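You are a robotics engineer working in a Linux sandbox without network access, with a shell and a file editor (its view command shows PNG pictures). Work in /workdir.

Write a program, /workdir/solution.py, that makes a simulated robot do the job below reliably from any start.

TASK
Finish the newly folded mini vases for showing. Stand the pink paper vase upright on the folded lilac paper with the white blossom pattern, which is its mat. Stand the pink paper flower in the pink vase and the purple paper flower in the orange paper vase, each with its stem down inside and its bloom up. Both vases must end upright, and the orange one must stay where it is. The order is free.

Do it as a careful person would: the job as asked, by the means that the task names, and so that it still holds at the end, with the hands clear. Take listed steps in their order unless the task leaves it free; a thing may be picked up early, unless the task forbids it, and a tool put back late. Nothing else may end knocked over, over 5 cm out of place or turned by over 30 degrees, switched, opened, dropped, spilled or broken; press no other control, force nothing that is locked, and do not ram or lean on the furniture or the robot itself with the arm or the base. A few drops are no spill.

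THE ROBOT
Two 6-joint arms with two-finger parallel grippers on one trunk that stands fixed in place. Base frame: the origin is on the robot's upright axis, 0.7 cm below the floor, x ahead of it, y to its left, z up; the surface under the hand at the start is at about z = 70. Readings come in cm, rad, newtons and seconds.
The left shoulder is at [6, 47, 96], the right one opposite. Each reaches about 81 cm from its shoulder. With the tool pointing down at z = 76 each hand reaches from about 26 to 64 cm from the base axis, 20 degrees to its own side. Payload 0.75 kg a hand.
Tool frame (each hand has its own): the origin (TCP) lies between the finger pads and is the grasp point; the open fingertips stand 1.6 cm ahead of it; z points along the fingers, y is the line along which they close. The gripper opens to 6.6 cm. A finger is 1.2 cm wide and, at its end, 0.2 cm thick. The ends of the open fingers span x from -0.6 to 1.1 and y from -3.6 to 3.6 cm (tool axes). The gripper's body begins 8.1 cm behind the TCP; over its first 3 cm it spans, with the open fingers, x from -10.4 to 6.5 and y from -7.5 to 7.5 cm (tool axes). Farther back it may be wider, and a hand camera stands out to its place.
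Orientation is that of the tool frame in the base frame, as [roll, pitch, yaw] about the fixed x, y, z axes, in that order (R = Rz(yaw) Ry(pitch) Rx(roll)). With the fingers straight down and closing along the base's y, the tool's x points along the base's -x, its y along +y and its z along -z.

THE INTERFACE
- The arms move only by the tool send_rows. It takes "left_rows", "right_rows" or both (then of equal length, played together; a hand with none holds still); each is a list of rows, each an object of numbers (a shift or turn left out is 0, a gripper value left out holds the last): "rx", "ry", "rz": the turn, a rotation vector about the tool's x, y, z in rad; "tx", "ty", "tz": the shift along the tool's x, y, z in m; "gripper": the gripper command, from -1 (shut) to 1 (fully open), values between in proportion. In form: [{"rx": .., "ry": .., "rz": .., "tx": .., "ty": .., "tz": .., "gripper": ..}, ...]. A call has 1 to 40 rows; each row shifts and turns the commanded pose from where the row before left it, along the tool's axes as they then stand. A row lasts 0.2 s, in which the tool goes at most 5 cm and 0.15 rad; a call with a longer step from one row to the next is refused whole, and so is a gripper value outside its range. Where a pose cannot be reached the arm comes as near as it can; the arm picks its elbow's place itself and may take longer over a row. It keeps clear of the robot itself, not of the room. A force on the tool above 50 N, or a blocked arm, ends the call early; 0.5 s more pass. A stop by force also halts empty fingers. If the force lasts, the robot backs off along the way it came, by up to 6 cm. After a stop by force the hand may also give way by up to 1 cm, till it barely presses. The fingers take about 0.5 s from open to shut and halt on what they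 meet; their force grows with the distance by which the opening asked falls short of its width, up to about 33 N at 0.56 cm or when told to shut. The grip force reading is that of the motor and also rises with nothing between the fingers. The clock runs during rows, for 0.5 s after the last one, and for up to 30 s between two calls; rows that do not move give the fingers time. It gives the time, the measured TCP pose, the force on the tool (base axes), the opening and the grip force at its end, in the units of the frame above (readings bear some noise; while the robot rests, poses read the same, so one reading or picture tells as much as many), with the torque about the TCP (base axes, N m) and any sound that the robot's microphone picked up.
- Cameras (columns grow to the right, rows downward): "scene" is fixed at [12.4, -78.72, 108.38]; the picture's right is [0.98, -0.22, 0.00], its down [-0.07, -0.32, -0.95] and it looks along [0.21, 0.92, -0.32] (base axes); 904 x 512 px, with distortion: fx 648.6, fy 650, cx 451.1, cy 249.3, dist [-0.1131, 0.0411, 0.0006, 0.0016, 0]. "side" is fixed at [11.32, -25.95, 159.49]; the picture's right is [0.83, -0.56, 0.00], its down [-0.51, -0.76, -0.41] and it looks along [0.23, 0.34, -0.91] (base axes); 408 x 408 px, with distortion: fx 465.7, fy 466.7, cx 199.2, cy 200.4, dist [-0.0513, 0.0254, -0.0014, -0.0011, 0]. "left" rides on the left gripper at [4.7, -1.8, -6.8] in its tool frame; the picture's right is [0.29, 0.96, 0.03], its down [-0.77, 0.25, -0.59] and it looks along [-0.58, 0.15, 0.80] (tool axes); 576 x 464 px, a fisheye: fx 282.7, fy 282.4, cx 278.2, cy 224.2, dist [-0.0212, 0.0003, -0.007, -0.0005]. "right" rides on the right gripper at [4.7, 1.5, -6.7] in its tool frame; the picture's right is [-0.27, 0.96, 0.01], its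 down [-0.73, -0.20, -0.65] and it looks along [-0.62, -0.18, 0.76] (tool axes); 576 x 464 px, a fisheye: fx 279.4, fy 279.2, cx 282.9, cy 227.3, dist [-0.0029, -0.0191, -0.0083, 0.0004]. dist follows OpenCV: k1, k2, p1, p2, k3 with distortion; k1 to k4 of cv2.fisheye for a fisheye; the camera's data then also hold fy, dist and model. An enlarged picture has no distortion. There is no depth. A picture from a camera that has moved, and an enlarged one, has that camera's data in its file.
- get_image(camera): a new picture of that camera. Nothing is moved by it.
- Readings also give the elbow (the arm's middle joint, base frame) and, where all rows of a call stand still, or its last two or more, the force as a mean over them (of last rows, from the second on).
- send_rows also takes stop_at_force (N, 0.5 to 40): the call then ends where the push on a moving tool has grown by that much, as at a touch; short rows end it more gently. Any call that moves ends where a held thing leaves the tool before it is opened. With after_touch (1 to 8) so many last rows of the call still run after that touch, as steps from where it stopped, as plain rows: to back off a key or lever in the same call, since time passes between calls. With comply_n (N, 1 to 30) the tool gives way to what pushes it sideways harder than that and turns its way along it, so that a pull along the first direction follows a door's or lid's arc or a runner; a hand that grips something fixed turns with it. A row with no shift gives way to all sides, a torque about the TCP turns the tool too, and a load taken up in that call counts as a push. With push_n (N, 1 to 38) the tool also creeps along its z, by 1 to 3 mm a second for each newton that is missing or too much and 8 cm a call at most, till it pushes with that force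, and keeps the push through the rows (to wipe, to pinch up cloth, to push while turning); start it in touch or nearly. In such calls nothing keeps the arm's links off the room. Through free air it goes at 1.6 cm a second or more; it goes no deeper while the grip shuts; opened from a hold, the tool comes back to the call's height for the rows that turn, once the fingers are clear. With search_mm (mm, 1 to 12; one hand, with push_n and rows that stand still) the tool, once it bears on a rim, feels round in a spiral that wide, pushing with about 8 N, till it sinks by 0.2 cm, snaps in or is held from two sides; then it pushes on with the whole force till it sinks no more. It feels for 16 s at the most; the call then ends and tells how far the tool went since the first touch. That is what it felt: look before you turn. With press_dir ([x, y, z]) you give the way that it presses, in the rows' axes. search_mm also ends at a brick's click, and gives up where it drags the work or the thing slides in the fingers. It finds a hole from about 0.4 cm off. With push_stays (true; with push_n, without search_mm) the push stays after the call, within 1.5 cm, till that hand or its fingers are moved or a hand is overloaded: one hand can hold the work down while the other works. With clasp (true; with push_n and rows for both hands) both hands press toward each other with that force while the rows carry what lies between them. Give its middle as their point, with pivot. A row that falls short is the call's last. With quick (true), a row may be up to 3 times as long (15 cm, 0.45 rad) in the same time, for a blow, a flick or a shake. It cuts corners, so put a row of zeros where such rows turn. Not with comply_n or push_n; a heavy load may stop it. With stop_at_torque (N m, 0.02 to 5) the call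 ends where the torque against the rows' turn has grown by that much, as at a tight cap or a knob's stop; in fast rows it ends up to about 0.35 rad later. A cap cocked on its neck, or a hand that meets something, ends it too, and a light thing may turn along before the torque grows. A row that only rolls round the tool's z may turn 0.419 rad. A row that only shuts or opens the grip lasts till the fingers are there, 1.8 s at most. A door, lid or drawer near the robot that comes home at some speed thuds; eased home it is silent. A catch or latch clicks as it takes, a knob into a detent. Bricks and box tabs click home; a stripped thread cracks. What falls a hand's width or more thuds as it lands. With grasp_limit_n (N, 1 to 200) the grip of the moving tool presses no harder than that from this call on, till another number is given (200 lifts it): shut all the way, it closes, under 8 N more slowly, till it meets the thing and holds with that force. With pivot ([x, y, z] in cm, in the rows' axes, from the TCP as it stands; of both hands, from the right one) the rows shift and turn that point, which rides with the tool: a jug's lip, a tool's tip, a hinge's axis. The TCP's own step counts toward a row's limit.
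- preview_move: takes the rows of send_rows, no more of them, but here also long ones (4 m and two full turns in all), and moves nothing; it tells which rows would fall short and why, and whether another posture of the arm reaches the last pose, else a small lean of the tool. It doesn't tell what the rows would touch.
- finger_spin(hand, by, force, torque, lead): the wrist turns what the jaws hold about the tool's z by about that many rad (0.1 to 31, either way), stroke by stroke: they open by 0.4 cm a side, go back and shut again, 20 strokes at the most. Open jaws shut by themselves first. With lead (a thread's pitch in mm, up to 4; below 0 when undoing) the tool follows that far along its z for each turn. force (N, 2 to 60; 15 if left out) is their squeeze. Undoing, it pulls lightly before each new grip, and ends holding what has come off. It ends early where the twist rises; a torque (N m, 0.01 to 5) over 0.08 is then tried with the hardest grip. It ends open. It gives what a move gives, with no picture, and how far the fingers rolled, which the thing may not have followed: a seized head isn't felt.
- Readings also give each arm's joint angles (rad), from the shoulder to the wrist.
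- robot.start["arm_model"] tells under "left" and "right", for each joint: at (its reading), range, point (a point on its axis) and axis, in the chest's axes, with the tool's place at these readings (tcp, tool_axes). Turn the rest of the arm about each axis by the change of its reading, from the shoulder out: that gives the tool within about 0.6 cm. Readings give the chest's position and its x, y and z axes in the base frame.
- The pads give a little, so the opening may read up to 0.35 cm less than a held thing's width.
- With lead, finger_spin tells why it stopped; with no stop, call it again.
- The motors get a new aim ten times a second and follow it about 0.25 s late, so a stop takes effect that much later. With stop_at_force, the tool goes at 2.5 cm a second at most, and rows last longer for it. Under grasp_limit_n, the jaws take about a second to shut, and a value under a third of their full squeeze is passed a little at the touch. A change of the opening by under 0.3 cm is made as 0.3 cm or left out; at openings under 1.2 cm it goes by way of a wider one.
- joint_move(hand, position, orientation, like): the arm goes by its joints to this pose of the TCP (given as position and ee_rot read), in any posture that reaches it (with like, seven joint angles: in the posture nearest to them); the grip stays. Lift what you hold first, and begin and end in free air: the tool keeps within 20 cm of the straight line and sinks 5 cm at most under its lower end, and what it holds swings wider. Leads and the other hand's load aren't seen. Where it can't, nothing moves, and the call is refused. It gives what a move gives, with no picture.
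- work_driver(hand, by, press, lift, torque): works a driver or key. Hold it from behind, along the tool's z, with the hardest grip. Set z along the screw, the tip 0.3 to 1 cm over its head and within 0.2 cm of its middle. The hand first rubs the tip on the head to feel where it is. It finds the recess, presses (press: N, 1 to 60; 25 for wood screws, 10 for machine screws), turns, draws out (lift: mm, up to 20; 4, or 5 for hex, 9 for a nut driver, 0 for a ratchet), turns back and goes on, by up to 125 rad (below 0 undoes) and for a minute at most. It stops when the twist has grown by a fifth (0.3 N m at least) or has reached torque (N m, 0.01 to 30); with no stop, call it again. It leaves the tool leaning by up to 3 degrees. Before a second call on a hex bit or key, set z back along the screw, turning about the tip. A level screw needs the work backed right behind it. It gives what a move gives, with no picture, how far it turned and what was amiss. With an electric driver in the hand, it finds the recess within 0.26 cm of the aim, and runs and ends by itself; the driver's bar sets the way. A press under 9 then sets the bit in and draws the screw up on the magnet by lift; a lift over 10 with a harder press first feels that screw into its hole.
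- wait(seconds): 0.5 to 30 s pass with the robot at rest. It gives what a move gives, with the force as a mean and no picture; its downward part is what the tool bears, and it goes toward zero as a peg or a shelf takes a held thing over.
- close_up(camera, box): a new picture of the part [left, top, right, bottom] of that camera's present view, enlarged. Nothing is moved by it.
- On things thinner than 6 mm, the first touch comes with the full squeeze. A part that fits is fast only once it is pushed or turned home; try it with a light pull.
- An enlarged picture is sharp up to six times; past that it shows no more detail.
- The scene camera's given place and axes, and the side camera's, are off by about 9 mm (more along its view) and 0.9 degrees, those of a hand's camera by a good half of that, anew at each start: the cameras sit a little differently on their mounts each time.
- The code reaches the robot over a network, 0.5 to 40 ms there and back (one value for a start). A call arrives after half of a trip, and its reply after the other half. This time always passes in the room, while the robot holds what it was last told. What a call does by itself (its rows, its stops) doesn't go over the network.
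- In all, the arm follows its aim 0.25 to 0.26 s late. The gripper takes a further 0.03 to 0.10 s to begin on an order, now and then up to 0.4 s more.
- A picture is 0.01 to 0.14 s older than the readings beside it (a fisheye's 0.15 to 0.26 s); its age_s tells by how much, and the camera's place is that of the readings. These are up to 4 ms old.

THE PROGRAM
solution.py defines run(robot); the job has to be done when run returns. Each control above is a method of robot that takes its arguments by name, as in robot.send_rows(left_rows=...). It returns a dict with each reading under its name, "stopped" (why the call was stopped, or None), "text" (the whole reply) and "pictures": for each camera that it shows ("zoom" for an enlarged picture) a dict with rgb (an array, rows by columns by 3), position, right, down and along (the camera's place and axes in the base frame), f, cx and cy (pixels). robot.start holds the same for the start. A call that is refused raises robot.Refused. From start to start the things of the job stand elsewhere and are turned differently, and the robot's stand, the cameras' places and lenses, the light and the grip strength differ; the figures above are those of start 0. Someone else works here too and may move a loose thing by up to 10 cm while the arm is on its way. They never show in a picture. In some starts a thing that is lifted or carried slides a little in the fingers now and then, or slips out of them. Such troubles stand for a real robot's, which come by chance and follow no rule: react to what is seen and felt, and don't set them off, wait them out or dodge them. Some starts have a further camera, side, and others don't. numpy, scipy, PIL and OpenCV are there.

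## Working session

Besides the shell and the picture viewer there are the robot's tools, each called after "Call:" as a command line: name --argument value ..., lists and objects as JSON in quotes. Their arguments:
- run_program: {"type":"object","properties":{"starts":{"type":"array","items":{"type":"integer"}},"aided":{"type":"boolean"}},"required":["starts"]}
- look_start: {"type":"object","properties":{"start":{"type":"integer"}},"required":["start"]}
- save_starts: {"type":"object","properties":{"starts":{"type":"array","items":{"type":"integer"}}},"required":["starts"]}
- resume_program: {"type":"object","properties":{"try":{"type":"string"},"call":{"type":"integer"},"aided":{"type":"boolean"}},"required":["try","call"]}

Start 0 reads:
clock: 0.0
left_position: [33.96, 10.06, 97.55]
left_ee_rot: [3.131, -0.007, -3.141]
left_ft_force: [-0.4, -0.2, -0.3]
left_wrist_torque: [0.01, -0.02, -0.02]
left_finger_gap: 6.59
left_grip_force: 0.1
left_joint angles: [0.923, 0.387, 0.0, 1.318, 0.0, 1.45, 0.922]
left_elbow: [16.2, 33.61, 121.51]
right_position: [37.54, -26.73, 93.25]
right_ee_rot: [-3.137, -0.007, -3.14]
right_ft_force: [-0.2, 0.7, -0.3]
right_wrist_torque: [-0.03, 0.1, -0.02]
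right_finger_gap: 6.59
right_grip_force: 0.0
right_joint angles: [0.571, 0.138, 0.0, 1.833, 0.0, 1.18, 0.569]
right_elbow: [14.41, -41.59, 124.88]
chest position: [0.01, -0.0, 95.99]
chest axes: [[1.0, 0.0, 0.0], [0.0, 1.0, 0.0], [0.0, 0.0, 1.0]]
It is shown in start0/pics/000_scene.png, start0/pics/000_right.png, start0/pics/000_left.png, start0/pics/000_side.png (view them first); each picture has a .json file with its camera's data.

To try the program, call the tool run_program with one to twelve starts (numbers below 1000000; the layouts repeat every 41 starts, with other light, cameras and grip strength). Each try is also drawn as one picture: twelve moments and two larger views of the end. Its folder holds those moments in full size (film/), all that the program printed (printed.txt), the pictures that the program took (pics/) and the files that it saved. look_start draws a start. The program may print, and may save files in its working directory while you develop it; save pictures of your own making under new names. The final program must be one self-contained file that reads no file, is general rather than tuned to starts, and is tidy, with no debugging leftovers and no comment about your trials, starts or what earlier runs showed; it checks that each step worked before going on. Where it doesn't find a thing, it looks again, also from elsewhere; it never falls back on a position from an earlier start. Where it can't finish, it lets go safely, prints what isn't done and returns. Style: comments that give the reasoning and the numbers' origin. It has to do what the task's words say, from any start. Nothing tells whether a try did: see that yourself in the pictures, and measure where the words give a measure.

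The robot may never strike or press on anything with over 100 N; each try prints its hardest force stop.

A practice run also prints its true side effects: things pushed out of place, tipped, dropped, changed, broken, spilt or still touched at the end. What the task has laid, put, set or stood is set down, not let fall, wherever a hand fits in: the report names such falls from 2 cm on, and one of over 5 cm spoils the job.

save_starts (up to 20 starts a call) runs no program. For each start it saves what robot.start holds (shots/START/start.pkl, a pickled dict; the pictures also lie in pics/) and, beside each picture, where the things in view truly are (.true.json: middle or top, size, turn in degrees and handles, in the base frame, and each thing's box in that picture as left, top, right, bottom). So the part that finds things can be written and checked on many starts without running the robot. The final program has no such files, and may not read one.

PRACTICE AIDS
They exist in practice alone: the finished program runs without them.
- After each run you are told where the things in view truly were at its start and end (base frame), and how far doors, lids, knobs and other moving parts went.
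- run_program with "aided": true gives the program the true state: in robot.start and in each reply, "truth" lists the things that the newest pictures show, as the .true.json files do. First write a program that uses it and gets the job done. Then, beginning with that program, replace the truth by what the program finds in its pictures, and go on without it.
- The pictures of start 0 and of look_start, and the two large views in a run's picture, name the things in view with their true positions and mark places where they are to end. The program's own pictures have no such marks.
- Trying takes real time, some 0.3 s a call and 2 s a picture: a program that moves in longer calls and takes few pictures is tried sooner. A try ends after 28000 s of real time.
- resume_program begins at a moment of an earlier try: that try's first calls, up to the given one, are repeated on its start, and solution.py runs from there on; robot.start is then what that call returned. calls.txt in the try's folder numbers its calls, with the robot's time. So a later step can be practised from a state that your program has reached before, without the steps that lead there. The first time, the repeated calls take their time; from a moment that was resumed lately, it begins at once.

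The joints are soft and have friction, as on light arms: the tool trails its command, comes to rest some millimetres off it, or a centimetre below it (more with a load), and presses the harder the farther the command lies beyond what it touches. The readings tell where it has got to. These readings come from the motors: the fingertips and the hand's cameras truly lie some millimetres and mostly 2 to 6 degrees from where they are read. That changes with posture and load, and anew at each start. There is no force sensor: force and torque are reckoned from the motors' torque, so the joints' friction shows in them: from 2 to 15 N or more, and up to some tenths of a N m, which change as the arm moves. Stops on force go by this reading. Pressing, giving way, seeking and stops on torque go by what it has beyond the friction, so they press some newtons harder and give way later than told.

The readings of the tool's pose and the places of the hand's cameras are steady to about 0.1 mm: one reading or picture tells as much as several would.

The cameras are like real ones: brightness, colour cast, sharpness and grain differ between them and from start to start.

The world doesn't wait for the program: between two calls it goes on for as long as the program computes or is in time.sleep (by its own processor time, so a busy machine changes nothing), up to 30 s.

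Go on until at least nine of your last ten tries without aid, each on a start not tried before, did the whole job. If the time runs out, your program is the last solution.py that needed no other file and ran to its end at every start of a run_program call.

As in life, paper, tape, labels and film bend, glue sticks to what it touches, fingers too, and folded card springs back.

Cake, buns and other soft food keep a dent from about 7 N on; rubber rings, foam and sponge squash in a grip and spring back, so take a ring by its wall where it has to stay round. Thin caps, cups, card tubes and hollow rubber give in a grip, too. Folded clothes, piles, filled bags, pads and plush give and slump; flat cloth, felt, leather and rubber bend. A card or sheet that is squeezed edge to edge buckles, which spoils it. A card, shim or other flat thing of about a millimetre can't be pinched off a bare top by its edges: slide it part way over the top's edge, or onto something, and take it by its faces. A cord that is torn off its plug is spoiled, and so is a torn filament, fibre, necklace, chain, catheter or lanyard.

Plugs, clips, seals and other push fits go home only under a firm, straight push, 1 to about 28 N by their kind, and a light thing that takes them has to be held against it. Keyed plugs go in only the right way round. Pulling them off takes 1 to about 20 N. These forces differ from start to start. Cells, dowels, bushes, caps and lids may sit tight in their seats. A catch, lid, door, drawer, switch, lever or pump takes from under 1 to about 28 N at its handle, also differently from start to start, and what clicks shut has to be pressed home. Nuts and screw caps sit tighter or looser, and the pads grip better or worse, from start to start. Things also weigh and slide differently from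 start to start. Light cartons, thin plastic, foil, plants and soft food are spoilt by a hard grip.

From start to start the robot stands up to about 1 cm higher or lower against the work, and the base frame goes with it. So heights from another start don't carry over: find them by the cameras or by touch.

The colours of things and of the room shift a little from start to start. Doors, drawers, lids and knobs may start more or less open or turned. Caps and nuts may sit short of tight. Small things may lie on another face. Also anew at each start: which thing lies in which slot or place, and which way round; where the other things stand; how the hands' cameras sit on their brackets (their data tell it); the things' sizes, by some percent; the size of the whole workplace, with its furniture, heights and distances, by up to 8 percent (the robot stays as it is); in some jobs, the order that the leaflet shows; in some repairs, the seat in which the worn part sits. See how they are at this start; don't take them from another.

```bash
cd /workdir; ls -laR . | head -50; cat start0/pics/*.json; nproc; python3 -c "import cv2, scipy, numpy; print(cv2.__version__, scipy.__version__, numpy.__version__)"
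```

```text
.:
total 16
drwxr-xr-x  4 agent agent 4096 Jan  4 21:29 .
drwxr-xr-x 22 root  root  4096 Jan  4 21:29 ..
drwxr-xr-x  2 agent agent 4096 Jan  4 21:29 pics
drwxr-xr-x  3 agent agent 4096 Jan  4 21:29 start0

./pics:
total 8
drwxr-xr-x 2 agent agent 4096 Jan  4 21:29 .
drwxr-xr-x 4 agent agent 4096 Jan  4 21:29 ..

./start0:
total 12
drwxr-xr-x 3 agent agent 4096 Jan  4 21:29 .
drwxr-xr-x 4 agent agent 4096 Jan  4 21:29 ..
drwxr-xr-x 2 agent agent 4096 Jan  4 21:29 pics

./start0/pics:
total 1692
drwxr-xr-x 2 agent agent   4096 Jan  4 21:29 .
drwxr-xr-x 3 agent agent   4096 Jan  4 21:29 ..
-rw-r--r-- 1 agent agent    273 Jan  1  1970 000_left.json
-rw-r--r-- 1 agent agent 387627 Jan  1  1970 000_left.png
-rw-r--r-- 1 agent agent    275 Jan  1  1970 000_right.json
-rw-r--r-- 1 agent agent 326410 Jan  1  1970 000_right.png
-rw-r--r-- 1 agent agent    274 Jan  1  1970 000_scene.json
-rw-r--r-- 1 agent agent 709694 Jan  1  1970 000_scene.png
-rw-r--r-- 1 agent agent    275 Jan  1  1970 000_side.json
-rw-r--r-- 1 agent agent 278089 Jan  1  1970 000_side.png
{"position": [29.27, 8.12, 104.37], "right": [-0.2874, 0.9575, -0.0203], "down": [0.7688, 0.2432, 0.5914], "along": [0.5712, 0.1544, -0.8061], "f": 282.7, "cx": 278.2, "cy": 224.2, "fy": 282.4, "dist": [-0.0212, 0.0003, -0.007, -0.0005], "model": "fisheye", "age_s": 0.214}{"position": [32.98, -25.22, 100.02], "right": [0.269, 0.963, -0.0174], "down": [0.7375, -0.1943, 0.6469], "along": [0.6195, -0.1867, -0.7624], "f": 279.4, "cx": 282.9, "cy": 227.3, "fy": 279.2, "dist": [-0.0029, -0.0191, -0.0083, 0.0004], "model": "fisheye", "age_s": 0.202}{"position": [12.4, -78.72, 108.38], "right": [0.9755, -0.2201, 0.0], "down": [-0.0714, -0.3165, -0.9459], "along": [0.2082, 0.9227, -0.3244], "f": 648.6, "cx": 451.1, "cy":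 249.3, "fy": 650.0, "dist": [-0.1131, 0.0411, 0.0006, 0.0016, 0], "model": "radial", "age_s": 0.073}{"position": [11.32, -25.95, 159.49], "right": [0.829, -0.5593, 0.0], "down": [-0.5094, -0.755, -0.4128], "along": [0.2309, 0.3422, -0.9108], "f": 465.7, "cx": 199.2, "cy": 200.4, "fy": 466.7, "dist": [-0.0513, 0.0254, -0.0014, -0.0011, 0], "model": "radial", "age_s": 0.045}2
4.12.0 1.16.1 2.3.5
```

View /workdir/start0/pics/000_scene.png

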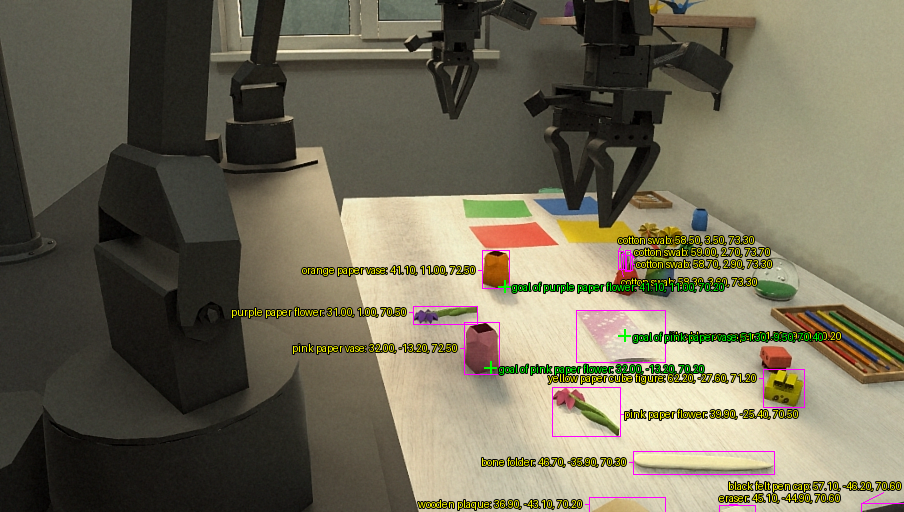

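View /workdir/start0/pics/000_right.png

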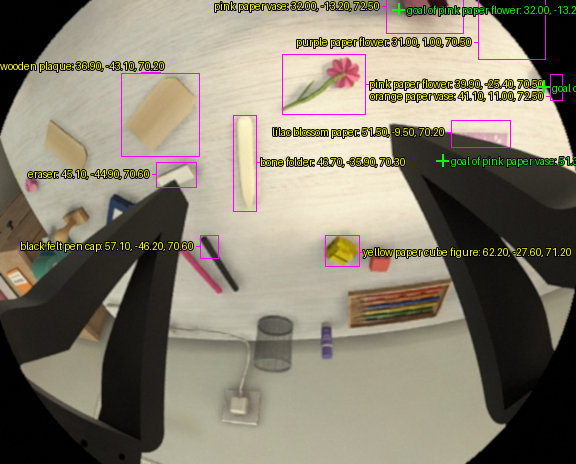

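View /workdir/start0/pics/000_left.png

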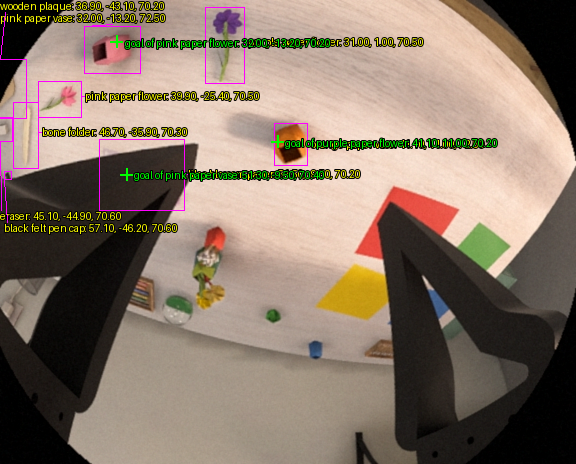

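View /workdir/start0/pics/000_side.png

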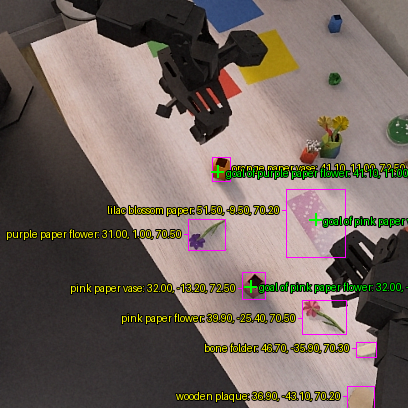

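Call:
save_starts --starts '[0,1,2,3,4,5,6,7,8,9,10,11,12,13,14,15,16,17,18,19]'

```text
shots/0: start.pkl, pics/000_scene.true.json, pics/000_right.true.json, pics/000_left.true.json, pics/000_side.true.json
shots/1: start.pkl, pics/000_scene.true.json, pics/000_right.true.json, pics/000_left.true.json, pics/000_side.true.json
shots/2: start.pkl, pics/000_scene.true.json, pics/000_right.true.json, pics/000_left.true.json, pics/000_side.true.json
shots/3: start.pkl, pics/000_scene.true.json, pics/000_right.true.json, pics/000_left.true.json, pics/000_side.true.json
shots/4: start.pkl, pics/000_scene.true.json, pics/000_right.true.json, pics/000_left.true.json, pics/000_side.true.json
shots/5: start.pkl, pics/000_scene.true.json, pics/000_right.true.json, pics/000_left.true.json, pics/000_side.true.json
shots/6: start.pkl, pics/000_scene.true.json, pics/000_right.true.json, pics/000_left.true.json, pics/000_side.true.json
shots/7: start.pkl, pics/000_scene.true.json, pics/000_right.true.json, pics/000_left.true.json, pics/000_side.true.json
shots/8: start.pkl, pics/000_scene.true.json, pics/000_right.true.json, pics/000_left.true.json, pics/000_side.true.json
shots/9: start.pkl, pics/000_scene.true.json, pics/000_right.true.json, pics/000_left.true.json, pics/000_side.true.json
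shots/10: start.pkl, pics/000_scene.true.json, pics/000_right.true.json, pics/000_left.true.json, pics/000_side.true.json
shots/11: start.pkl, pics/000_scene.true.json, pics/000_right.true.json, pics/000_left.true.json, pics/000_side.true.json
shots/12: start.pkl, pics/000_scene.true.json, pics/000_right.true.json, pics/000_left.true.json, pics/000_side.true.json
shots/13: start.pkl, pics/000_scene.true.json, pics/000_right.true.json, pics/000_left.true.json, pics/000_side.true.json
shots/14: start.pkl, pics/000_scene.true.json, pics/000_right.true.json, pics/000_left.true.json, pics/000_side.true.json
shots/15: start.pkl, pics/000_scene.true.json, pics/000_right.true.json, pics/000_left.true.json, pics/000_side.true.json
shots/16: start.pkl, pics/000_scene.true.json, pics/000_right.true.json, pics/000_left.true.json, pics/000_side.true.json
shots/17: start.pkl, pics/000_scene.true.json, pics/000_right.true.json, pics/000_left.true.json, pics/000_side.true.json
shots/18: start.pkl, pics/000_scene.true.json, pics/000_right.true.json, pics/000_left.true.json, pics/000_side.true.json
shots/19: start.pkl, pics/000_scene.true.json, pics/000_right.true.json, pics/000_left.true.json, pics/000_side.true.json
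```

```bash
cd /workdir; ls shots/0 shots/0/pics; cat shots/0/pics/000_scene.true.json; python3 -c "
import pickle
d=pickle.load(open('shots/0/start.pkl','rb'))
for k,v in d.items():
    if k=='pictures':
        for c,p in v.items(): print(c,{kk:(vv if kk!='rgb' else vv.shape) for kk,vv in p.items()})
    else: print(k,v)
"
```

```text
shots/0:
pics
start.pkl

shots/0/pics:
000_left.json
000_left.png
000_left.true.json
000_right.json
000_right.png
000_right.true.json
000_scene.json
000_scene.png
000_scene.true.json
000_side.json
000_side.png
000_side.true.json
{"time_s": 0.0, "things": [{"name": "pink paper vase", "centre": [32.0, -13.2, 72.5], "size": [4.0, 4.0, 4.8], "yaw": 102.0, "tilt": 0, "foot_top_z": [70.0, 74.9], "box": [464, 322, 499, 374]}, {"name": "lilac blossom paper", "centre": [51.5, -9.5, 70.2], "corners": [[54.0, -16.8, 70.1], [55.6, -3.0, 70.1], [48.7, -2.2, 70.2], [47.1, -16.0, 70.2]], "top_z": 70.4, "own_corners": [[55.6, -3.0, 70.1], [54.0, -16.8, 70.1], [54.0, -16.8, 70.1], [55.6, -3.0, 70.1]], "lies_open": 0.51, "box": [576, 310, 665, 362]}, {"name": "purple paper flower", "centre": [31.0, 1.0, 70.5], "size": [9.1, 3.4, 1.0], "yaw": -175.0, "tilt": 0, "foot_top_z": [70.0, 71.1], "box": [413, 306, 477, 324]}, {"name": "orange paper vase", "top": [41.1, 11.0, 70.2], "size": [1.9, 1.9], "yaw": 36.0}, {"name": "pink paper flower", "centre": [39.9, -25.4, 70.5], "size": [9.1, 3.4, 1.0], "yaw": 108.0, "tilt": 0, "foot_top_z": [70.0, 71.1], "box": [552, 387, 620, 436]}, {"name": "pink paper vase", "top": [32.0, -13.2, 70.2], "size": [1.9, 1.9], "yaw": 102.0}, {"name": "bone folder", "centre": [46.7, -35.9, 70.3], "size": [12.6, 1.9, 0.6], "yaw": -18.0, "tilt": 0, "foot_top_z": [70.0, 70.6], "box": [633, 451, 774, 474]}, {"name": "orange paper vase", "centre":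 [41.1, 11.0, 72.5], "size": [4.0, 4.0, 4.8], "yaw": 36.0, "tilt": 0, "foot_top_z": [70.0, 74.9], "box": [482, 250, 509, 288]}, {"name": "wooden plaque", "centre": [36.9, -43.1, 70.2], "size": [9.2, 5.2, 0.4], "yaw": -69.0, "tilt": 0, "foot_top_z": [70.0, 70.4], "box": [589, 497, 665, 524]}, {"name": "eraser", "centre": [45.1, -44.9, 70.6], "size": [5.2, 2.0, 1.0], "yaw": -86.0, "tilt": 0, "foot_top_z": [70.0, 71.1], "box": [719, 505, 755, 521]}, {"name": "yellow paper cube figure", "centre": [62.2, -27.6, 71.2], "size": [4.5, 4.6, 2.4], "yaw": 104.0, "tilt": 180, "foot_top_z": [70.0, 72.4], "box": [763, 369, 804, 407]}, {"name": "cotton swab", "centre": [58.3, 3.6, 73.3], "size": [0.4, 0.4, 6.4], "yaw": -123.0, "tilt": 15, "foot_top_z": [70.2, 76.4], "box": [621, 254, 625, 269]}, {"name": "cotton swab", "centre": [58.5, 3.5, 73.3], "size": [0.4, 0.4, 6.4], "yaw": -4.0, "tilt": 15, "foot_top_z": [70.2, 76.5], "box": [618, 251, 623, 269]}, {"name": "black felt pen cap", "centre": [57.1, -46.2, 70.6], "size": [1.1, 1.1, 3.5], "yaw": -91.0, "tilt": 90, "foot_top_z": [70.0, 71.2], "box": [861, 503, 905, 516]}, {"name": "cotton swab", "centre": [58.7, 2.9, 73.3], "size": [0.4, 0.4, 6.4], "yaw": -31.0, "tilt": 14, "foot_top_z": [70.2, 76.5], "box": [626, 255, 632, 270]}, {"name": "cotton swab", "centre": [59.0, 2.7, 73.7], "size": [0.4, 0.4, 6.4], "yaw": -6.0, "tilt": 12, "foot_top_z": [70.5, 76.9], "box": [625, 250, 630, 271]}]}stopped None
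text clock: 0.0
left_position: [33.96, 10.06, 97.55]
left_ee_rot: [3.131, -0.007, -3.141]
left_ft_force: [-0.4, -0.2, -0.3]
left_wrist_torque: [0.01, -0.02, -0.02]
left_finger_gap: 6.59
left_grip_force: 0.1
left_joint angles: [0.923, 0.387, 0.0, 1.318, 0.0, 1.45, 0.922]
left_elbow: [16.2, 33.61, 121.51]
right_position: [37.54, -26.73, 93.25]
right_ee_rot: [-3.137, -0.007, -3.14]
right_ft_force: [-0.2, 0.7, -0.3]
right_wrist_torque: [-0.03, 0.1, -0.02]
right_finger_gap: 6.59
right_grip_force: 0.0
right_joint angles: [0.571, 0.138, 0.0, 1.833, 0.0, 1.18, 0.569]
right_elbow: [14.41, -41.59, 124.88]
chest position: [0.01, -0.0, 95.99]
chest axes: [[1.0, 0.0, 0.0], [0.0, 1.0, 0.0], [0.0, 0.0, 1.0]]
clock 0.0
left_position [33.96, 10.06, 97.55]
left_ee_rot [3.131, -0.007, -3.141]
left_ft_force [-0.4, -0.2, -0.3]
left_wrist_torque [0.01, -0.02, -0.02]
left_finger_gap 6.59
left_grip_force 0.1
left_joint angles [0.923, 0.387, 0.0, 1.318, 0.0, 1.45, 0.922]
left_elbow [16.2, 33.61, 121.51]
right_position [37.54, -26.73, 93.25]
right_ee_rot [-3.137, -0.007, -3.14]
right_ft_force [-0.2, 0.7, -0.3]
right_wrist_torque [-0.03, 0.1, -0.02]
right_finger_gap 6.59
right_grip_force 0.0
right_joint angles [0.571, 0.138, 0.0, 1.833, 0.0, 1.18, 0.569]
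right_elbow [14.41, -41.59, 124.88]
chest position [0.01, -0.0, 95.99]
chest axes [[1.0, 0.0, 0.0], [0.0, 1.0, 0.0], [0.0, 0.0, 1.0]]
scene {'position': array([ 12.4 , -78.72, 108.38]), 'right': array([ 0.9755, -0.2201,  0.    ]), 'down': array([-0.0714, -0.3165, -0.9459]), 'along': array([ 0.2082,  0.9227, -0.3244]), 'f': 648.6, 'cx': 451.1, 'cy': 249.3, 'fy': 650.0, 'dist': array([-0.1131,  0.0411,  0.0006,  0.0016,  0.    ]), 'model': 'radial', 'age_s': 0.073, 'rgb': (512, 904, 3)}
right {'position': array([ 32.98, -25.22, 100.02]), 'right': array([ 0.269 ,  0.963 , -0.0174]), 'down': array([ 0.7375, -0.1943,  0.6469]), 'along': array([ 0.6195, -0.1867, -0.7624]), 'f': 279.4, 'cx': 282.9, 'cy': 227.3, 'fy': 279.2, 'dist': array([-0.0029, -0.0191, -0.0083,  0.0004]), 'model': 'fisheye', 'age_s': 0.202, 'rgb': (464, 576, 3)}
left {'position': array([ 29.27,   8.12, 104.37]), 'right': array([-0.2874,  0.9575, -0.0203]), 'down': array([0.7688, 0.2432, 0.5914]), 'along': array([ 0.5712,  0.1544, -0.8061]), 'f': 282.7, 'cx': 278.2, 'cy': 224.2, 'fy': 282.4, 'dist': array([-0.0212,  0.0003, -0.007 , -0.0005]), 'model': 'fisheye', 'age_s': 0.214, 'rgb': (464, 576, 3)}
side {'position': array([ 11.32, -25.95, 159.49]), 'right': array([ 0.829 , -0.5593,  0.    ]), 'down': array([-0.5094, -0.755 , -0.4128]), 'along': array([ 0.2309,  0.3422, -0.9108]), 'f': 465.7, 'cx': 199.2, 'cy': 200.4, 'fy': 466.7, 'dist': array([-0.0513,  0.0254, -0.0014, -0.0011,  0.    ]), 'model': 'radial', 'age_s': 0.045, 'rgb': (408, 408, 3)}
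arm_model {'left': {'at': [0.9231, 0.38711, 0.0, 1.31755, -0.00035, 1.45002, 0.92223], 'range': [[-3.05433, 3.05433], [-1.81514, 1.22173], [0.0, 0.0], [0.03491, 3.10669], [-3.05433, 3.05433], [-1.8326, 2.19911], [-3.05433, 3.05433]], 'point': [[6.0, 47.0, -4.81], [6.0, 47.0, 0.0], [6.0, 47.0, 0.0], [16.16, 33.57, 25.53], [28.12, 17.76, 22.86], [34.1, 9.86, 21.52], [34.02, 9.97, 11.05]], 'axis': [[0.0, 0.0, -1.0], [0.7975, 0.6033, 0.0], [0.0, 0.0, 0.0], [0.7975, 0.6033, 0.0], [-0.5979, 0.7903, 0.1336], [0.7975, 0.6033, 0.0004], [0.0076, -0.0107, 0.9999]], 'slides': [False, False, False, False, False, False, False], 'tcp': [33.96, 10.07, 1.55], 'tool_axes': [[-1.0, 0.0, 0.0068], [0.0001, 0.9999, 0.0107], [-0.0068, 0.0107, -0.9999]]}, 'right': {'at': [0.57125, 0.13823, 0.0, 1.8326, -0.0007, 1.17949, 0.56845], 'range': [[-3.05433, 3.05433], [-1.81514, 1.22173], [0.0, 0.0], [0.03491, 3.10669], [-3.05433, 3.05433], [-1.8326, 2.19911], [-3.05433, 3.05433]], 'point': [[6.0, -47.0, -4.8], [6.0, -47.0, 0.0], [6.0, -47.0, 0.0], [14.44, -41.57, 28.89], [29.94, -31.61, 21.1], [37.68, -26.63, 17.21], [37.61, -26.69, 6.74]], 'axis': [[0.0, 0.0, 1.0], [-0.5407, 0.8412, 0.0], [0.0, 0.0, 0.0], [-0.5407, 0.8412, 0.0], [0.7748, 0.4981, -0.3894], [-0.541, 0.841, -0.0007], [-0.007, -0.0053, -1.0]], 'slides': [False, False, False, False, False, False, False], 'tcp': [37.55, -26.74, -2.76], 'tool_axes': [[-1.0, -0.0023, 0.0063], [-0.0023, 1.0, -0.0053], [-0.0062, -0.0053, -1.0]]}}
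```

Call:
save_starts --starts '[20,21,22,23,24,25,26,27]'

```text
shots/20: start.pkl, pics/000_scene.true.json, pics/000_right.true.json, pics/000_left.true.json, pics/000_side.true.json
shots/21: start.pkl, pics/000_scene.true.json, pics/000_right.true.json, pics/000_left.true.json, pics/000_side.true.json
shots/22: start.pkl, pics/000_scene.true.json, pics/000_right.true.json, pics/000_left.true.json, pics/000_side.true.json
shots/23: start.pkl, pics/000_scene.true.json, pics/000_right.true.json, pics/000_left.true.json, pics/000_side.true.json
shots/24: start.pkl, pics/000_scene.true.json, pics/000_right.true.json, pics/000_left.true.json, pics/000_side.true.json
shots/25: start.pkl, pics/000_scene.true.json, pics/000_right.true.json, pics/000_left.true.json, pics/000_side.true.json
shots/26: start.pkl, pics/000_scene.true.json, pics/000_right.true.json, pics/000_left.true.json, pics/000_side.true.json
shots/27: start.pkl, pics/000_scene.true.json, pics/000_right.true.json, pics/000_left.true.json, pics/000_side.true.json
```

```bash
cd /workdir; mkdir -p dev; cat > dev/summ.py <<'E'
import pickle, json, glob, sys
import numpy as np
def truth(s):
    T={}
    for f in glob.glob(f'/workdir/shots/{s}/pics/*.true.json'):
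        for t in json.load(open(f))['things']:
            if 'centre' in t: T[t['name']]=t
    return T
if __name__=='__main__':
  names=set()
  for s in range(28):
    d=pickle.load(open(f'shots/{s}/start.pkl','rb'))
    T=truth(s); names|=set(T)
    print(s, d['left_position'], d['right_position'], d['arm_model']['left']['point'][0], d['chest position'], list(d['pictures']))
    for n in ['pink paper vase','orange paper vase','pink paper flower','purple paper flower','lilac blossom paper']:
        t=T.get(n)
        print('    ',n, t and (t['centre'],t.get('size'),t.get('yaw'),t.get('tilt'),t.get('foot_top_z'),t.get('top_z'),t.get('lies_open')))
  print(names)
E
python3 dev/summ.py
python3 -c "
from PIL import Image
import pickle
for cam,cols in (('scene',2),('side',4)):
  ims=[Image.fromarray(pickle.load(open(f'shots/{s}/start.pkl','rb'))['pictures'][cam]['rgb']) for s in range(8 if cam=='scene' else 12)]
  w,h=ims[0].size
  M=Image.new('RGB',(w*cols,h*len(ims)//cols))
  for i,m in enumerate(ims): M.paste(m,(w*(i%cols),h*(i//cols)))
  M.save(f'pics/m_{cam}.png')
"
```

```text
0 [33.96, 10.06, 97.55] [37.54, -26.73, 93.25] [6.0, 47.0, -4.81] [0.01, -0.0, 95.99] ['scene', 'right', 'left', 'side']
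     pink paper vase ([32.0, -13.2, 72.5], [4.0, 4.0, 4.8], 102.0, 0, [70.0, 74.9], None, None)
     orange paper vase ([41.1, 11.0, 72.5], [4.0, 4.0, 4.8], 36.0, 0, [70.0, 74.9], None, None)
     pink paper flower ([39.9, -25.4, 70.5], [9.1, 3.4, 1.0], 108.0, 0, [70.0, 71.1], None, None)
     purple paper flower ([31.0, 1.0, 70.5], [9.1, 3.4, 1.0], -175.0, 0, [70.0, 71.1], None, None)
     lilac blossom paper ([51.5, -9.5, 70.2], None, None, None, None, 70.4, 0.51)
1 [34.73, 7.07, 102.16] [36.62, -20.1, 103.24] [6.0, 47.0, -4.8] [0.01, -0.01, 96.0] ['scene', 'right', 'left', 'side']
     pink paper vase ([32.7, -16.8, 74.6], [4.3, 4.3, 5.3], -111.0, 0, [72.0, 77.2], None, None)
     orange paper vase ([51.7, 11.2, 74.6], [4.3, 4.3, 5.3], 7.0, 0, [72.0, 77.2], None, None)
     pink paper flower ([38.5, -29.8, 72.5], [9.9, 3.7, 1.1], 81.0, 0, [72.0, 73.1], None, None)
     purple paper flower ([32.8, 14.3, 72.5], [9.9, 3.7, 1.1], -105.0, 0, [72.0, 73.1], None, None)
     lilac blossom paper ([55.5, -4.1, 72.1], None, None, None, None, 72.4, 0.51)
2 [33.35, 12.02, 102.31] [36.53, -20.32, 103.25] [6.0, 47.0, -4.8] [0.01, 0.02, 95.99] ['scene', 'right', 'left', 'side']
     pink paper vase ([46.0, -8.8, 82.1], [5.1, 5.1, 6.2], 65.0, 0, [79.0, 85.2], None, None)
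     orange paper vase ([52.1, 23.7, 82.1], [5.1, 5.1, 6.2], -10.0, 0, [79.0, 85.2], None, None)
     pink paper flower ([50.0, -26.0, 79.6], [11.7, 4.4, 1.3], -10.0, 0, [79.0, 80.3], None, None)
     purple paper flower ([37.8, 3.7, 79.6], [11.7, 4.4, 1.3], 51.0, 0, [79.0, 80.3], None, None)
     lilac blossom paper ([69.2, -15.7, 79.2], None, None, None, None, 79.4, 0.51)
3 [27.51, 9.37, 107.9] [35.01, -22.88, 105.18] [6.0, 47.0, -4.81] [0.01, -0.01, 95.99] ['scene', 'right', 'left', 'side']
     pink paper vase ([51.2, -7.6, 82.2], [5.3, 5.3, 6.4], -139.0, 0, [79.0, 85.4], None, None)
     orange paper vase ([53.5, -0.1, 82.2], [5.3, 5.3, 6.4], -21.0, 0, [79.0, 85.4], None, None)
     pink paper flower ([56.9, -31.3, 79.6], [12.0, 4.6, 1.3], -139.0, 0, [78.9, 80.3], None, None)
     purple paper flower ([48.1, 17.4, 79.6], [12.0, 4.6, 1.3], -159.0, 0, [78.9, 80.3], None, None)
     lilac blossom paper ([67.8, -11.9, 79.1], None, None, None, None, 79.4, 0.51)
4 [35.49, -1.11, 97.54] [40.17, -42.71, 98.82] [6.0, 47.0, -4.81] [0.01, 0.01, 95.99] ['scene', 'right', 'left', 'side']
     pink paper vase ([31.0, -14.5, 73.8], [4.6, 4.6, 5.6], -122.0, 0, [71.0, 76.6], None, None)
     orange paper vase ([44.1, 3.6, 73.8], [4.6, 4.6, 5.6], -128.0, 0, [71.0, 76.6], None, None)
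     pink paper flower ([26.5, -27.0, 71.6], [10.6, 4.0, 1.2], 113.0, 0, [71.0, 72.2], None, None)
     purple paper flower ([30.4, -2.6, 71.6], [10.6, 4.0, 1.2], 98.0, 0, [71.0, 72.2], None, None)
     lilac blossom paper ([37.9, -34.6, 71.1], None, None, None, None, 71.4, 0.51)
5 [33.97, 9.69, 98.89] [46.97, -31.56, 92.16] [6.0, 47.0, -4.8] [0.01, 0.0, 96.01] ['scene', 'right', 'left', 'side']
     pink paper vase ([34.6, -16.1, 71.9], [4.0, 4.0, 4.8], 86.0, 0, [69.5, 74.3], None, None)
     orange paper vase None
     pink paper flower ([58.0, -16.0, 70.0], [9.1, 3.4, 1.0], -173.0, 0, [69.5, 70.5], None, None)
     purple paper flower ([34.2, 12.3, 70.0], [9.1, 3.4, 1.0], -153.0, 0, [69.5, 70.5], None, None)
     lilac blossom paper ([53.3, -6.6, 69.6], None, None, None, None, 69.9, 0.51)
6 [33.84, 10.44, 97.65] [31.0, -17.1, 108.4] [6.0, 47.0, -4.81] [-0.0, 0.0, 96.0] ['scene', 'right', 'left', 'side']
     pink paper vase ([31.0, -7.3, 79.6], [4.9, 4.9, 6.0], -156.0, 0, [76.6, 82.6], None, None)
     orange paper vase ([54.6, -1.8, 79.6], [4.9, 4.9, 6.0], 149.0, 0, [76.6, 82.6], None, None)
     pink paper flower ([46.2, -22.1, 77.2], [11.2, 4.3, 1.2], 56.0, 0, [76.6, 77.9], None, None)
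     purple paper flower ([43.9, 10.4, 77.2], [11.2, 4.3, 1.2], 44.0, 0, [76.6, 77.9], None, None)
     lilac blossom paper ([65.4, -11.3, 76.8], None, None, None, None, 77.0, 0.51)
7 [40.56, 20.51, 95.92] [32.92, -13.1, 102.67] [6.0, 47.0, -4.81] [0.0, -0.01, 95.99] ['scene', 'right', 'left', 'side']
     pink paper vase ([29.7, -0.2, 73.5], [4.3, 4.3, 5.2], -42.0, 0, [70.9, 76.1], None, None)
     orange paper vase ([35.1, 15.7, 73.5], [4.3, 4.3, 5.2], 46.0, 0, [70.9, 76.1], None, None)
     pink paper flower ([32.2, -18.4, 71.4], [9.8, 3.7, 1.1], -162.0, 0, [70.9, 72.0], None, None)
     purple paper flower ([40.9, 11.1, 71.4], [9.8, 3.7, 1.1], 69.0, 0, [70.9, 72.0], None, None)
     lilac blossom paper ([53.9, -3.6, 71.1], None, None, None, None, 71.3, 0.51)
8 [28.61, -4.61, 97.34] [31.57, -43.48, 103.01] [6.0, 47.0, -4.81] [-0.01, -0.01, 95.99] ['scene', 'right', 'left', 'side']
     pink paper vase ([43.7, -32.0, 79.8], [4.5, 4.5, 5.5], 176.0, 0, [77.1, 82.5], None, None)
     orange paper vase ([45.1, -3.5, 79.8], [4.5, 4.5, 5.5], -133.0, 0, [77.1, 82.5], None, None)
     pink paper flower ([56.2, -51.8, 77.6], [10.2, 3.9, 1.1], -108.0, 0, [77.1, 78.2], None, None)
     purple paper flower ([35.5, -11.7, 77.6], [10.2, 3.9, 1.1], -176.0, 0, [77.1, 78.2], None, None)
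     lilac blossom paper ([68.7, -37.3, 77.2], None, None, None, None, 77.5, 0.51)
9 [38.67, 15.8, 95.35] [47.95, -27.28, 92.61] [6.0, 47.0, -4.81] [-0.01, -0.01, 95.99] ['scene', 'right', 'left', 'side']
     pink paper vase ([40.2, -11.2, 72.2], [4.1, 4.1, 5.1], -164.0, 0, [69.7, 74.7], None, None)
     orange paper vase ([49.9, 16.3, 72.2], [4.1, 4.1, 5.1], -43.0, 0, [69.7, 74.7], None, None)
     pink paper flower ([36.2, -23.5, 70.2], [9.5, 3.6, 1.0], 37.0, 0, [69.7, 70.7], None, None)
     purple paper flower ([23.0, 15.1, 70.2], [9.5, 3.6, 1.0], -33.0, 0, [69.7, 70.7], None, None)
     lilac blossom paper ([50.4, -7.4, 69.8], None, None, None, None, 70.1, 0.51)
10 [39.52, 46.93, 103.57] [29.96, -34.56, 109.65] [6.0, 47.0, -4.8] [-0.0, -0.0, 96.0] ['scene', 'right', 'left', 'side']
     pink paper vase ([30.4, -31.7, 82.9], [4.7, 4.7, 5.7], -108.0, 0, [80.1, 85.7], None, None)
     orange paper vase None
     pink paper flower ([46.9, -44.5, 80.6], [10.6, 4.0, 1.2], 20.0, 0, [80.0, 81.3], None, None)
     purple paper flower ([34.4, -11.3, 80.6], [10.6, 4.0, 1.2], -56.0, 0, [80.0, 81.3], None, None)
     lilac blossom paper ([70.4, -24.6, 80.2], None, None, None, None, 80.5, 0.51)
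11 [34.81, 38.74, 104.89] [35.32, -1.89, 99.84] [6.0, 47.0, -4.81] [0.0, 0.01, 96.0] ['scene', 'right', 'left', 'side']
     pink paper vase ([39.5, 15.7, 82.2], [4.5, 4.5, 5.5], 21.0, 0, [79.5, 85.0], None, None)
     orange paper vase ([63.4, 44.3, 82.2], [4.5, 4.5, 5.5], -67.0, 0, [79.5, 85.0], None, None)
     pink paper flower ([47.6, 6.2, 80.0], [10.4, 3.9, 1.1], 77.0, 0, [79.5, 80.6], None, None)
     purple paper flower ([33.3, 31.4, 80.0], [10.4, 3.9, 1.1], -48.0, 0, [79.5, 80.6], None, None)
     lilac blossom paper ([67.5, 15.7, 79.6], None, None, None, None, 79.9, 0.51)
12 [39.59, 21.48, 96.8] [34.02, -9.79, 101.93] [6.0, 47.0, -4.81] [0.0, 0.01, 96.01] ['scene', 'right', 'left', 'side']
     pink paper vase ([28.2, -0.1, 74.9], [4.2, 4.2, 5.2], -130.0, 0, [72.3, 77.5], None, None)
     orange paper vase ([52.2, 22.0, 74.9], [4.2, 4.2, 5.2], -162.0, 0, [72.3, 77.5], None, None)
     pink paper flower ([46.6, -14.7, 72.8], [9.7, 3.7, 1.1], 86.0, 0, [72.3, 73.4], None, None)
     purple paper flower ([25.8, 16.2, 72.8], [9.7, 3.7, 1.1], -175.0, 0, [72.3, 73.4], None, None)
     lilac blossom paper ([54.4, -4.8, 72.5], None, None, None, None, 72.7, 0.51)
13 [38.76, 15.62, 97.23] [38.19, -17.05, 98.79] [6.0, 47.0, -4.81] [-0.0, 0.01, 96.0] ['scene', 'right', 'left', 'side']
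     pink paper vase ([27.8, 3.4, 72.0], [4.6, 4.6, 5.6], 57.0, 0, [69.2, 74.7], None, None)
     orange paper vase ([50.4, 14.9, 72.0], [4.6, 4.6, 5.6], 103.0, 0, [69.2, 74.7], None, None)
     pink paper flower ([34.3, -23.4, 69.7], [10.4, 3.9, 1.1], -73.0, 0, [69.2, 70.3], None, None)
     purple paper flower ([50.1, 1.4, 69.7], [10.4, 3.9, 1.1], 179.0, 0, [69.2, 70.3], None, None)
     lilac blossom paper ([50.5, -19.9, 69.3], None, None, None, None, 69.6, 0.51)
14 [33.22, 12.31, 101.58] [36.3, -20.74, 98.78] [6.0, 47.0, -4.8] [-0.01, 0.0, 95.99] ['scene', 'right', 'left', 'side']
     pink paper vase ([40.3, -1.9, 74.0], [4.5, 4.5, 5.4], 40.0, 0, [71.3, 76.7], None, None)
     orange paper vase ([47.4, 1.4, 74.0], [4.5, 4.5, 5.4], 144.0, 0, [71.3, 76.7], None, None)
     pink paper flower ([26.5, -14.5, 71.8], [10.2, 3.9, 1.1], 34.0, 0, [71.3, 72.4], None, None)
     purple paper flower ([37.9, 20.7, 71.8], [10.2, 3.9, 1.1], -109.0, 0, [71.3, 72.4], None, None)
     lilac blossom paper ([55.2, -8.9, 71.4], None, None, None, None, 71.7, 0.51)
15 [28.92, -1.62, 102.79] [27.43, -42.8, 107.73] [6.0, 47.0, -4.8] [-0.01, -0.0, 96.01] ['scene', 'right', 'left', 'side']
     pink paper vase ([55.3, -31.1, 84.7], [5.3, 5.3, 6.5], 136.0, 0, [81.4, 87.9], None, None)
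     orange paper vase None
     pink paper flower ([69.9, -59.7, 82.1], [12.1, 4.6, 1.3], -60.0, 0, [81.4, 82.8], None, None)
     purple paper flower ([46.6, -24.4, 82.1], [12.1, 4.6, 1.3], -79.0, 0, [81.4, 82.8], None, None)
     lilac blossom paper ([70.5, -43.9, 81.6], None, None, None, None, 81.9, 0.51)
16 [26.47, 11.96, 108.3] [32.75, -13.4, 101.39] [6.0, 47.0, -4.81] [-0.01, 0.01, 95.99] ['scene', 'right', 'left', 'side']
     pink paper vase ([42.5, -3.2, 80.2], [4.6, 4.6, 5.6], -63.0, 0, [77.4, 83.0], None, None)
     orange paper vase ([53.0, 18.3, 80.2], [4.6, 4.6, 5.6], 0.0, 0, [77.4, 83.0], None, None)
     pink paper flower ([43.8, -13.7, 78.0], [10.5, 4.0, 1.2], -127.0, 0, [77.4, 78.6], None, None)
     purple paper flower ([44.8, 7.9, 78.0], [10.5, 4.0, 1.2], 53.0, 0, [77.4, 78.6], None, None)
     lilac blossom paper ([67.6, -15.0, 77.5], None, None, None, None, 77.8, 0.51)
17 [35.27, 32.4, 103.83] [35.31, -2.53, 101.13] [6.0, 47.0, -4.81] [0.0, 0.0, 95.99] ['scene', 'right', 'left', 'side']
     pink paper vase ([46.0, 8.0, 83.5], [4.7, 4.7, 5.7], -35.0, 0, [80.6, 86.4], None, None)
     orange paper vase ([37.9, 18.6, 83.5], [4.7, 4.7, 5.7], -164.0, 0, [80.6, 86.4], None, None)
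     pink paper flower ([41.2, -17.3, 81.2], [10.7, 4.1, 1.2], 103.0, 0, [80.6, 81.8], None, None)
     purple paper flower ([30.9, 29.8, 81.2], [10.7, 4.1, 1.2], 174.0, 0, [80.6, 81.8], None, None)
     lilac blossom paper ([66.8, 15.0, 80.8], None, None, None, None, 81.1, 0.51)
18 [34.57, 7.64, 99.11] [28.46, -21.2, 111.56] [6.0, 47.0, -4.81] [-0.0, 0.0, 95.99] ['scene', 'right', 'left', 'side']
     pink paper vase ([62.0, -16.4, 81.1], [4.9, 4.9, 6.0], -38.0, 0, [78.1, 84.1], None, None)
     orange paper vase ([65.6, 10.5, 81.1], [4.9, 4.9, 6.0], 86.0, 0, [78.1, 84.1], None, None)
     pink paper flower ([53.7, -24.2, 78.7], [11.3, 4.3, 1.2], -32.0, 0, [78.1, 79.3], None, None)
     purple paper flower ([38.3, 12.6, 78.7], [11.3, 4.3, 1.2], -167.0, 0, [78.1, 79.3], None, None)
     lilac blossom paper ([69.6, -19.5, 78.3], None, None, None, None, 78.5, 0.51)
19 [38.16, 16.96, 96.09] [28.24, -6.54, 96.04] [6.0, 47.0, -4.8] [-0.0, 0.01, 96.01] ['scene', 'right', 'left', 'side']
     pink paper vase ([40.4, 0.9, 74.6], [4.5, 4.5, 5.5], 146.0, 0, [71.9, 77.4], None, None)
     orange paper vase ([50.3, 13.7, 74.6], [4.5, 4.5, 5.5], -75.0, 0, [71.9, 77.4], None, None)
     pink paper flower ([35.1, -19.2, 72.5], [10.3, 3.9, 1.1], -11.0, 0, [71.9, 73.0], None, None)
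     purple paper flower ([34.0, 29.4, 72.5], [10.3, 3.9, 1.1], -154.0, 0, [71.9, 73.0], None, None)
     lilac blossom paper ([53.2, 2.6, 72.0], None, None, None, None, 72.3, 0.51)
20 [35.35, 2.07, 100.06] [34.17, -24.11, 107.37] [6.0, 47.0, -4.8] [-0.0, 0.0, 96.01] ['scene', 'right', 'left', 'side']
     pink paper vase ([51.9, -29.6, 82.2], [4.9, 4.9, 6.0], 162.0, 0, [79.2, 85.2], None, None)
     orange paper vase ([64.4, 7.2, 82.2], [4.9, 4.9, 6.0], 26.0, 0, [79.2, 85.2], None, None)
     pink paper flower ([66.5, -33.1, 79.8], [11.3, 4.3, 1.2], 66.0, 0, [79.2, 80.5], None, None)
     purple paper flower ([35.4, 11.4, 79.8], [11.3, 4.3, 1.2], 17.0, 0, [79.2, 80.5], None, None)
     lilac blossom paper ([65.2, -16.7, 79.4], None, None, None, None, 79.6, 0.51)
21 [42.16, 26.39, 101.37] [34.29, -8.77, 101.28] [6.0, 47.0, -4.8] [-0.0, -0.02, 95.99] ['scene', 'right', 'left', 'side']
     pink paper vase ([38.2, 4.2, 72.8], [4.5, 4.5, 5.5], -101.0, 0, [70.0, 75.6], None, None)
     orange paper vase ([32.6, 14.6, 72.8], [4.5, 4.5, 5.5], -158.0, 0, [70.0, 75.6], None, None)
     pink paper flower ([48.9, -6.8, 70.6], [10.4, 3.9, 1.1], 40.0, 0, [70.0, 71.2], None, None)
     purple paper flower ([24.3, 15.7, 70.6], [10.4, 3.9, 1.1], -96.0, 0, [70.0, 71.2], None, None)
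     lilac blossom paper ([49.7, 7.6, 70.2], None, None, None, None, 70.4, 0.51)
22 [26.17, 12.52, 108.12] [32.39, -14.25, 102.88] [6.0, 47.0, -4.8] [-0.01, -0.01, 95.99] ['scene', 'right', 'left', 'side']
     pink paper vase ([38.9, -1.4, 81.7], [5.1, 5.1, 6.3], -140.0, 0, [78.6, 84.9], None, None)
     orange paper vase ([43.9, 13.0, 81.7], [5.1, 5.1, 6.3], 90.0, 0, [78.6, 84.9], None, None)
     pink paper flower ([30.3, -14.3, 79.2], [11.8, 4.5, 1.3], -11.0, 0, [78.6, 79.9], None, None)
     purple paper flower ([27.5, 16.0, 79.2], [11.8, 4.5, 1.3], 161.0, 0, [78.6, 79.9], None, None)
     lilac blossom paper ([63.3, -16.3, 78.8], None, None, None, None, 79.0, 0.51)
23 [33.53, 11.39, 104.03] [27.0, -10.47, 108.29] [6.0, 47.0, -4.8] [0.01, 0.0, 96.0] ['scene', 'right', 'left', 'side']
     pink paper vase ([46.1, -1.6, 82.4], [5.2, 5.2, 6.3], -142.0, 0, [79.3, 85.6], None, None)
     orange paper vase ([59.7, 6.3, 82.4], [5.2, 5.2, 6.3], 45.0, 0, [79.3, 85.6], None, None)
     pink paper flower ([48.2, -12.9, 79.9], [11.8, 4.5, 1.3], -115.0, 0, [79.2, 80.6], None, None)
     purple paper flower ([49.5, 17.5, 79.9], [11.8, 4.5, 1.3], -155.0, 0, [79.2, 80.6], None, None)
     lilac blossom paper ([68.3, -15.5, 79.4], None, None, None, None, 79.7, 0.51)
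24 [34.28, 8.73, 99.07] [34.33, -29.44, 101.55] [6.0, 47.0, -4.8] [0.0, -0.01, 96.0] ['scene', 'right', 'left', 'side']
     pink paper vase ([54.0, -28.8, 81.4], [4.6, 4.6, 5.6], -109.0, 0, [78.6, 84.2], None, None)
     orange paper vase ([69.4, 14.3, 81.4], [4.6, 4.6, 5.6], -63.0, 0, [78.6, 84.2], None, None)
     pink paper flower ([48.7, -25.9, 79.1], [10.5, 4.0, 1.2], 68.0, 0, [78.5, 79.7], None, None)
     purple paper flower ([54.4, -1.6, 79.1], [10.5, 4.0, 1.2], 61.0, 0, [78.5, 79.7], None, None)
     lilac blossom paper ([67.8, -16.5, 78.7], None, None, None, None, 79.0, 0.51)
25 [28.5, -5.53, 95.34] [28.5, -40.11, 105.41] [6.0, 47.0, -4.81] [0.01, 0.02, 96.0] ['scene', 'right', 'left', 'side']
     pink paper vase ([24.4, -84.4, 79.2], [4.5, 4.5, 5.5], -37.0, 0, [76.4, 82.0], None, None)
     orange paper vase None
     pink paper flower ([10.2, -84.4, 77.0], [10.4, 3.9, 1.1], -104.0, 0, [76.4, 77.6], None, None)
     purple paper flower ([39.7, -72.5, 77.0], [10.4, 3.9, 1.1], 14.0, 0, [76.4, 77.6], None, None)
     lilac blossom paper ([31.2, -105.5, 76.6], None, None, None, None, 76.8, 0.51)
26 [34.07, 24.29, 109.77] [28.78, -3.82, 108.64] [6.0, 47.0, -4.81] [-0.0, 0.0, 95.99] ['scene', 'right', 'left', 'side']
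     pink paper vase ([53.5, 9.3, 84.1], [5.1, 5.1, 6.2], -18.0, 0, [81.0, 87.2], None, None)
     orange paper vase ([64.0, 32.6, 84.1], [5.1, 5.1, 6.2], -58.0, 0, [81.0, 87.2], None, None)
     pink paper flower ([49.6, -4.6, 81.7], [11.6, 4.4, 1.3], 165.0, 0, [81.0, 82.3], None, None)
     purple paper flower ([28.4, 35.7, 81.7], [11.6, 4.4, 1.3], 18.0, 0, [81.0, 82.3], None, None)
     lilac blossom paper ([67.6, 13.0, 81.2], None, None, None, None, 81.4, 0.51)
27 [34.46, 8.28, 102.58] [43.44, -21.32, 92.36] [6.0, 47.0, -4.8] [0.01, 0.02, 96.0] ['scene', 'right', 'left', 'side']
     pink paper vase ([30.5, -8.3, 72.6], [4.1, 4.1, 5.0], 150.0, 0, [70.1, 75.2], None, None)
     orange paper vase ([49.9, 5.0, 72.6], [4.1, 4.1, 5.0], 90.0, 0, [70.1, 75.2], None, None)
     pink paper flower ([50.1, -19.3, 70.6], [9.4, 3.6, 1.0], 14.0, 0, [70.1, 71.2], None, None)
     purple paper flower ([22.5, 4.4, 70.6], [9.4, 3.6, 1.0], -26.0, 0, [70.1, 71.2], None, None)
     lilac blossom paper ([49.8, -4.4, 70.3], None, None, None, None, 70.5, 0.51)
{'wooden plaque', 'green origami paper', 'pink felt pen', 'orange pencil', 'yellow paper flower', 'red pencil', 'glue stick cap', 'cotton swab', 'pink paper vase', 'pink felt pen cap', 'black felt pen', 'lilac blossom paper', 'yellow paper cube figure', 'red paper cube figure', 'red origami paper', 'bone folder', 'blue pencil', 'black felt pen cap', 'pink paper flower', 'orange paper vase', 'purple paper flower', 'eraser', 'red paper vase'}
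```

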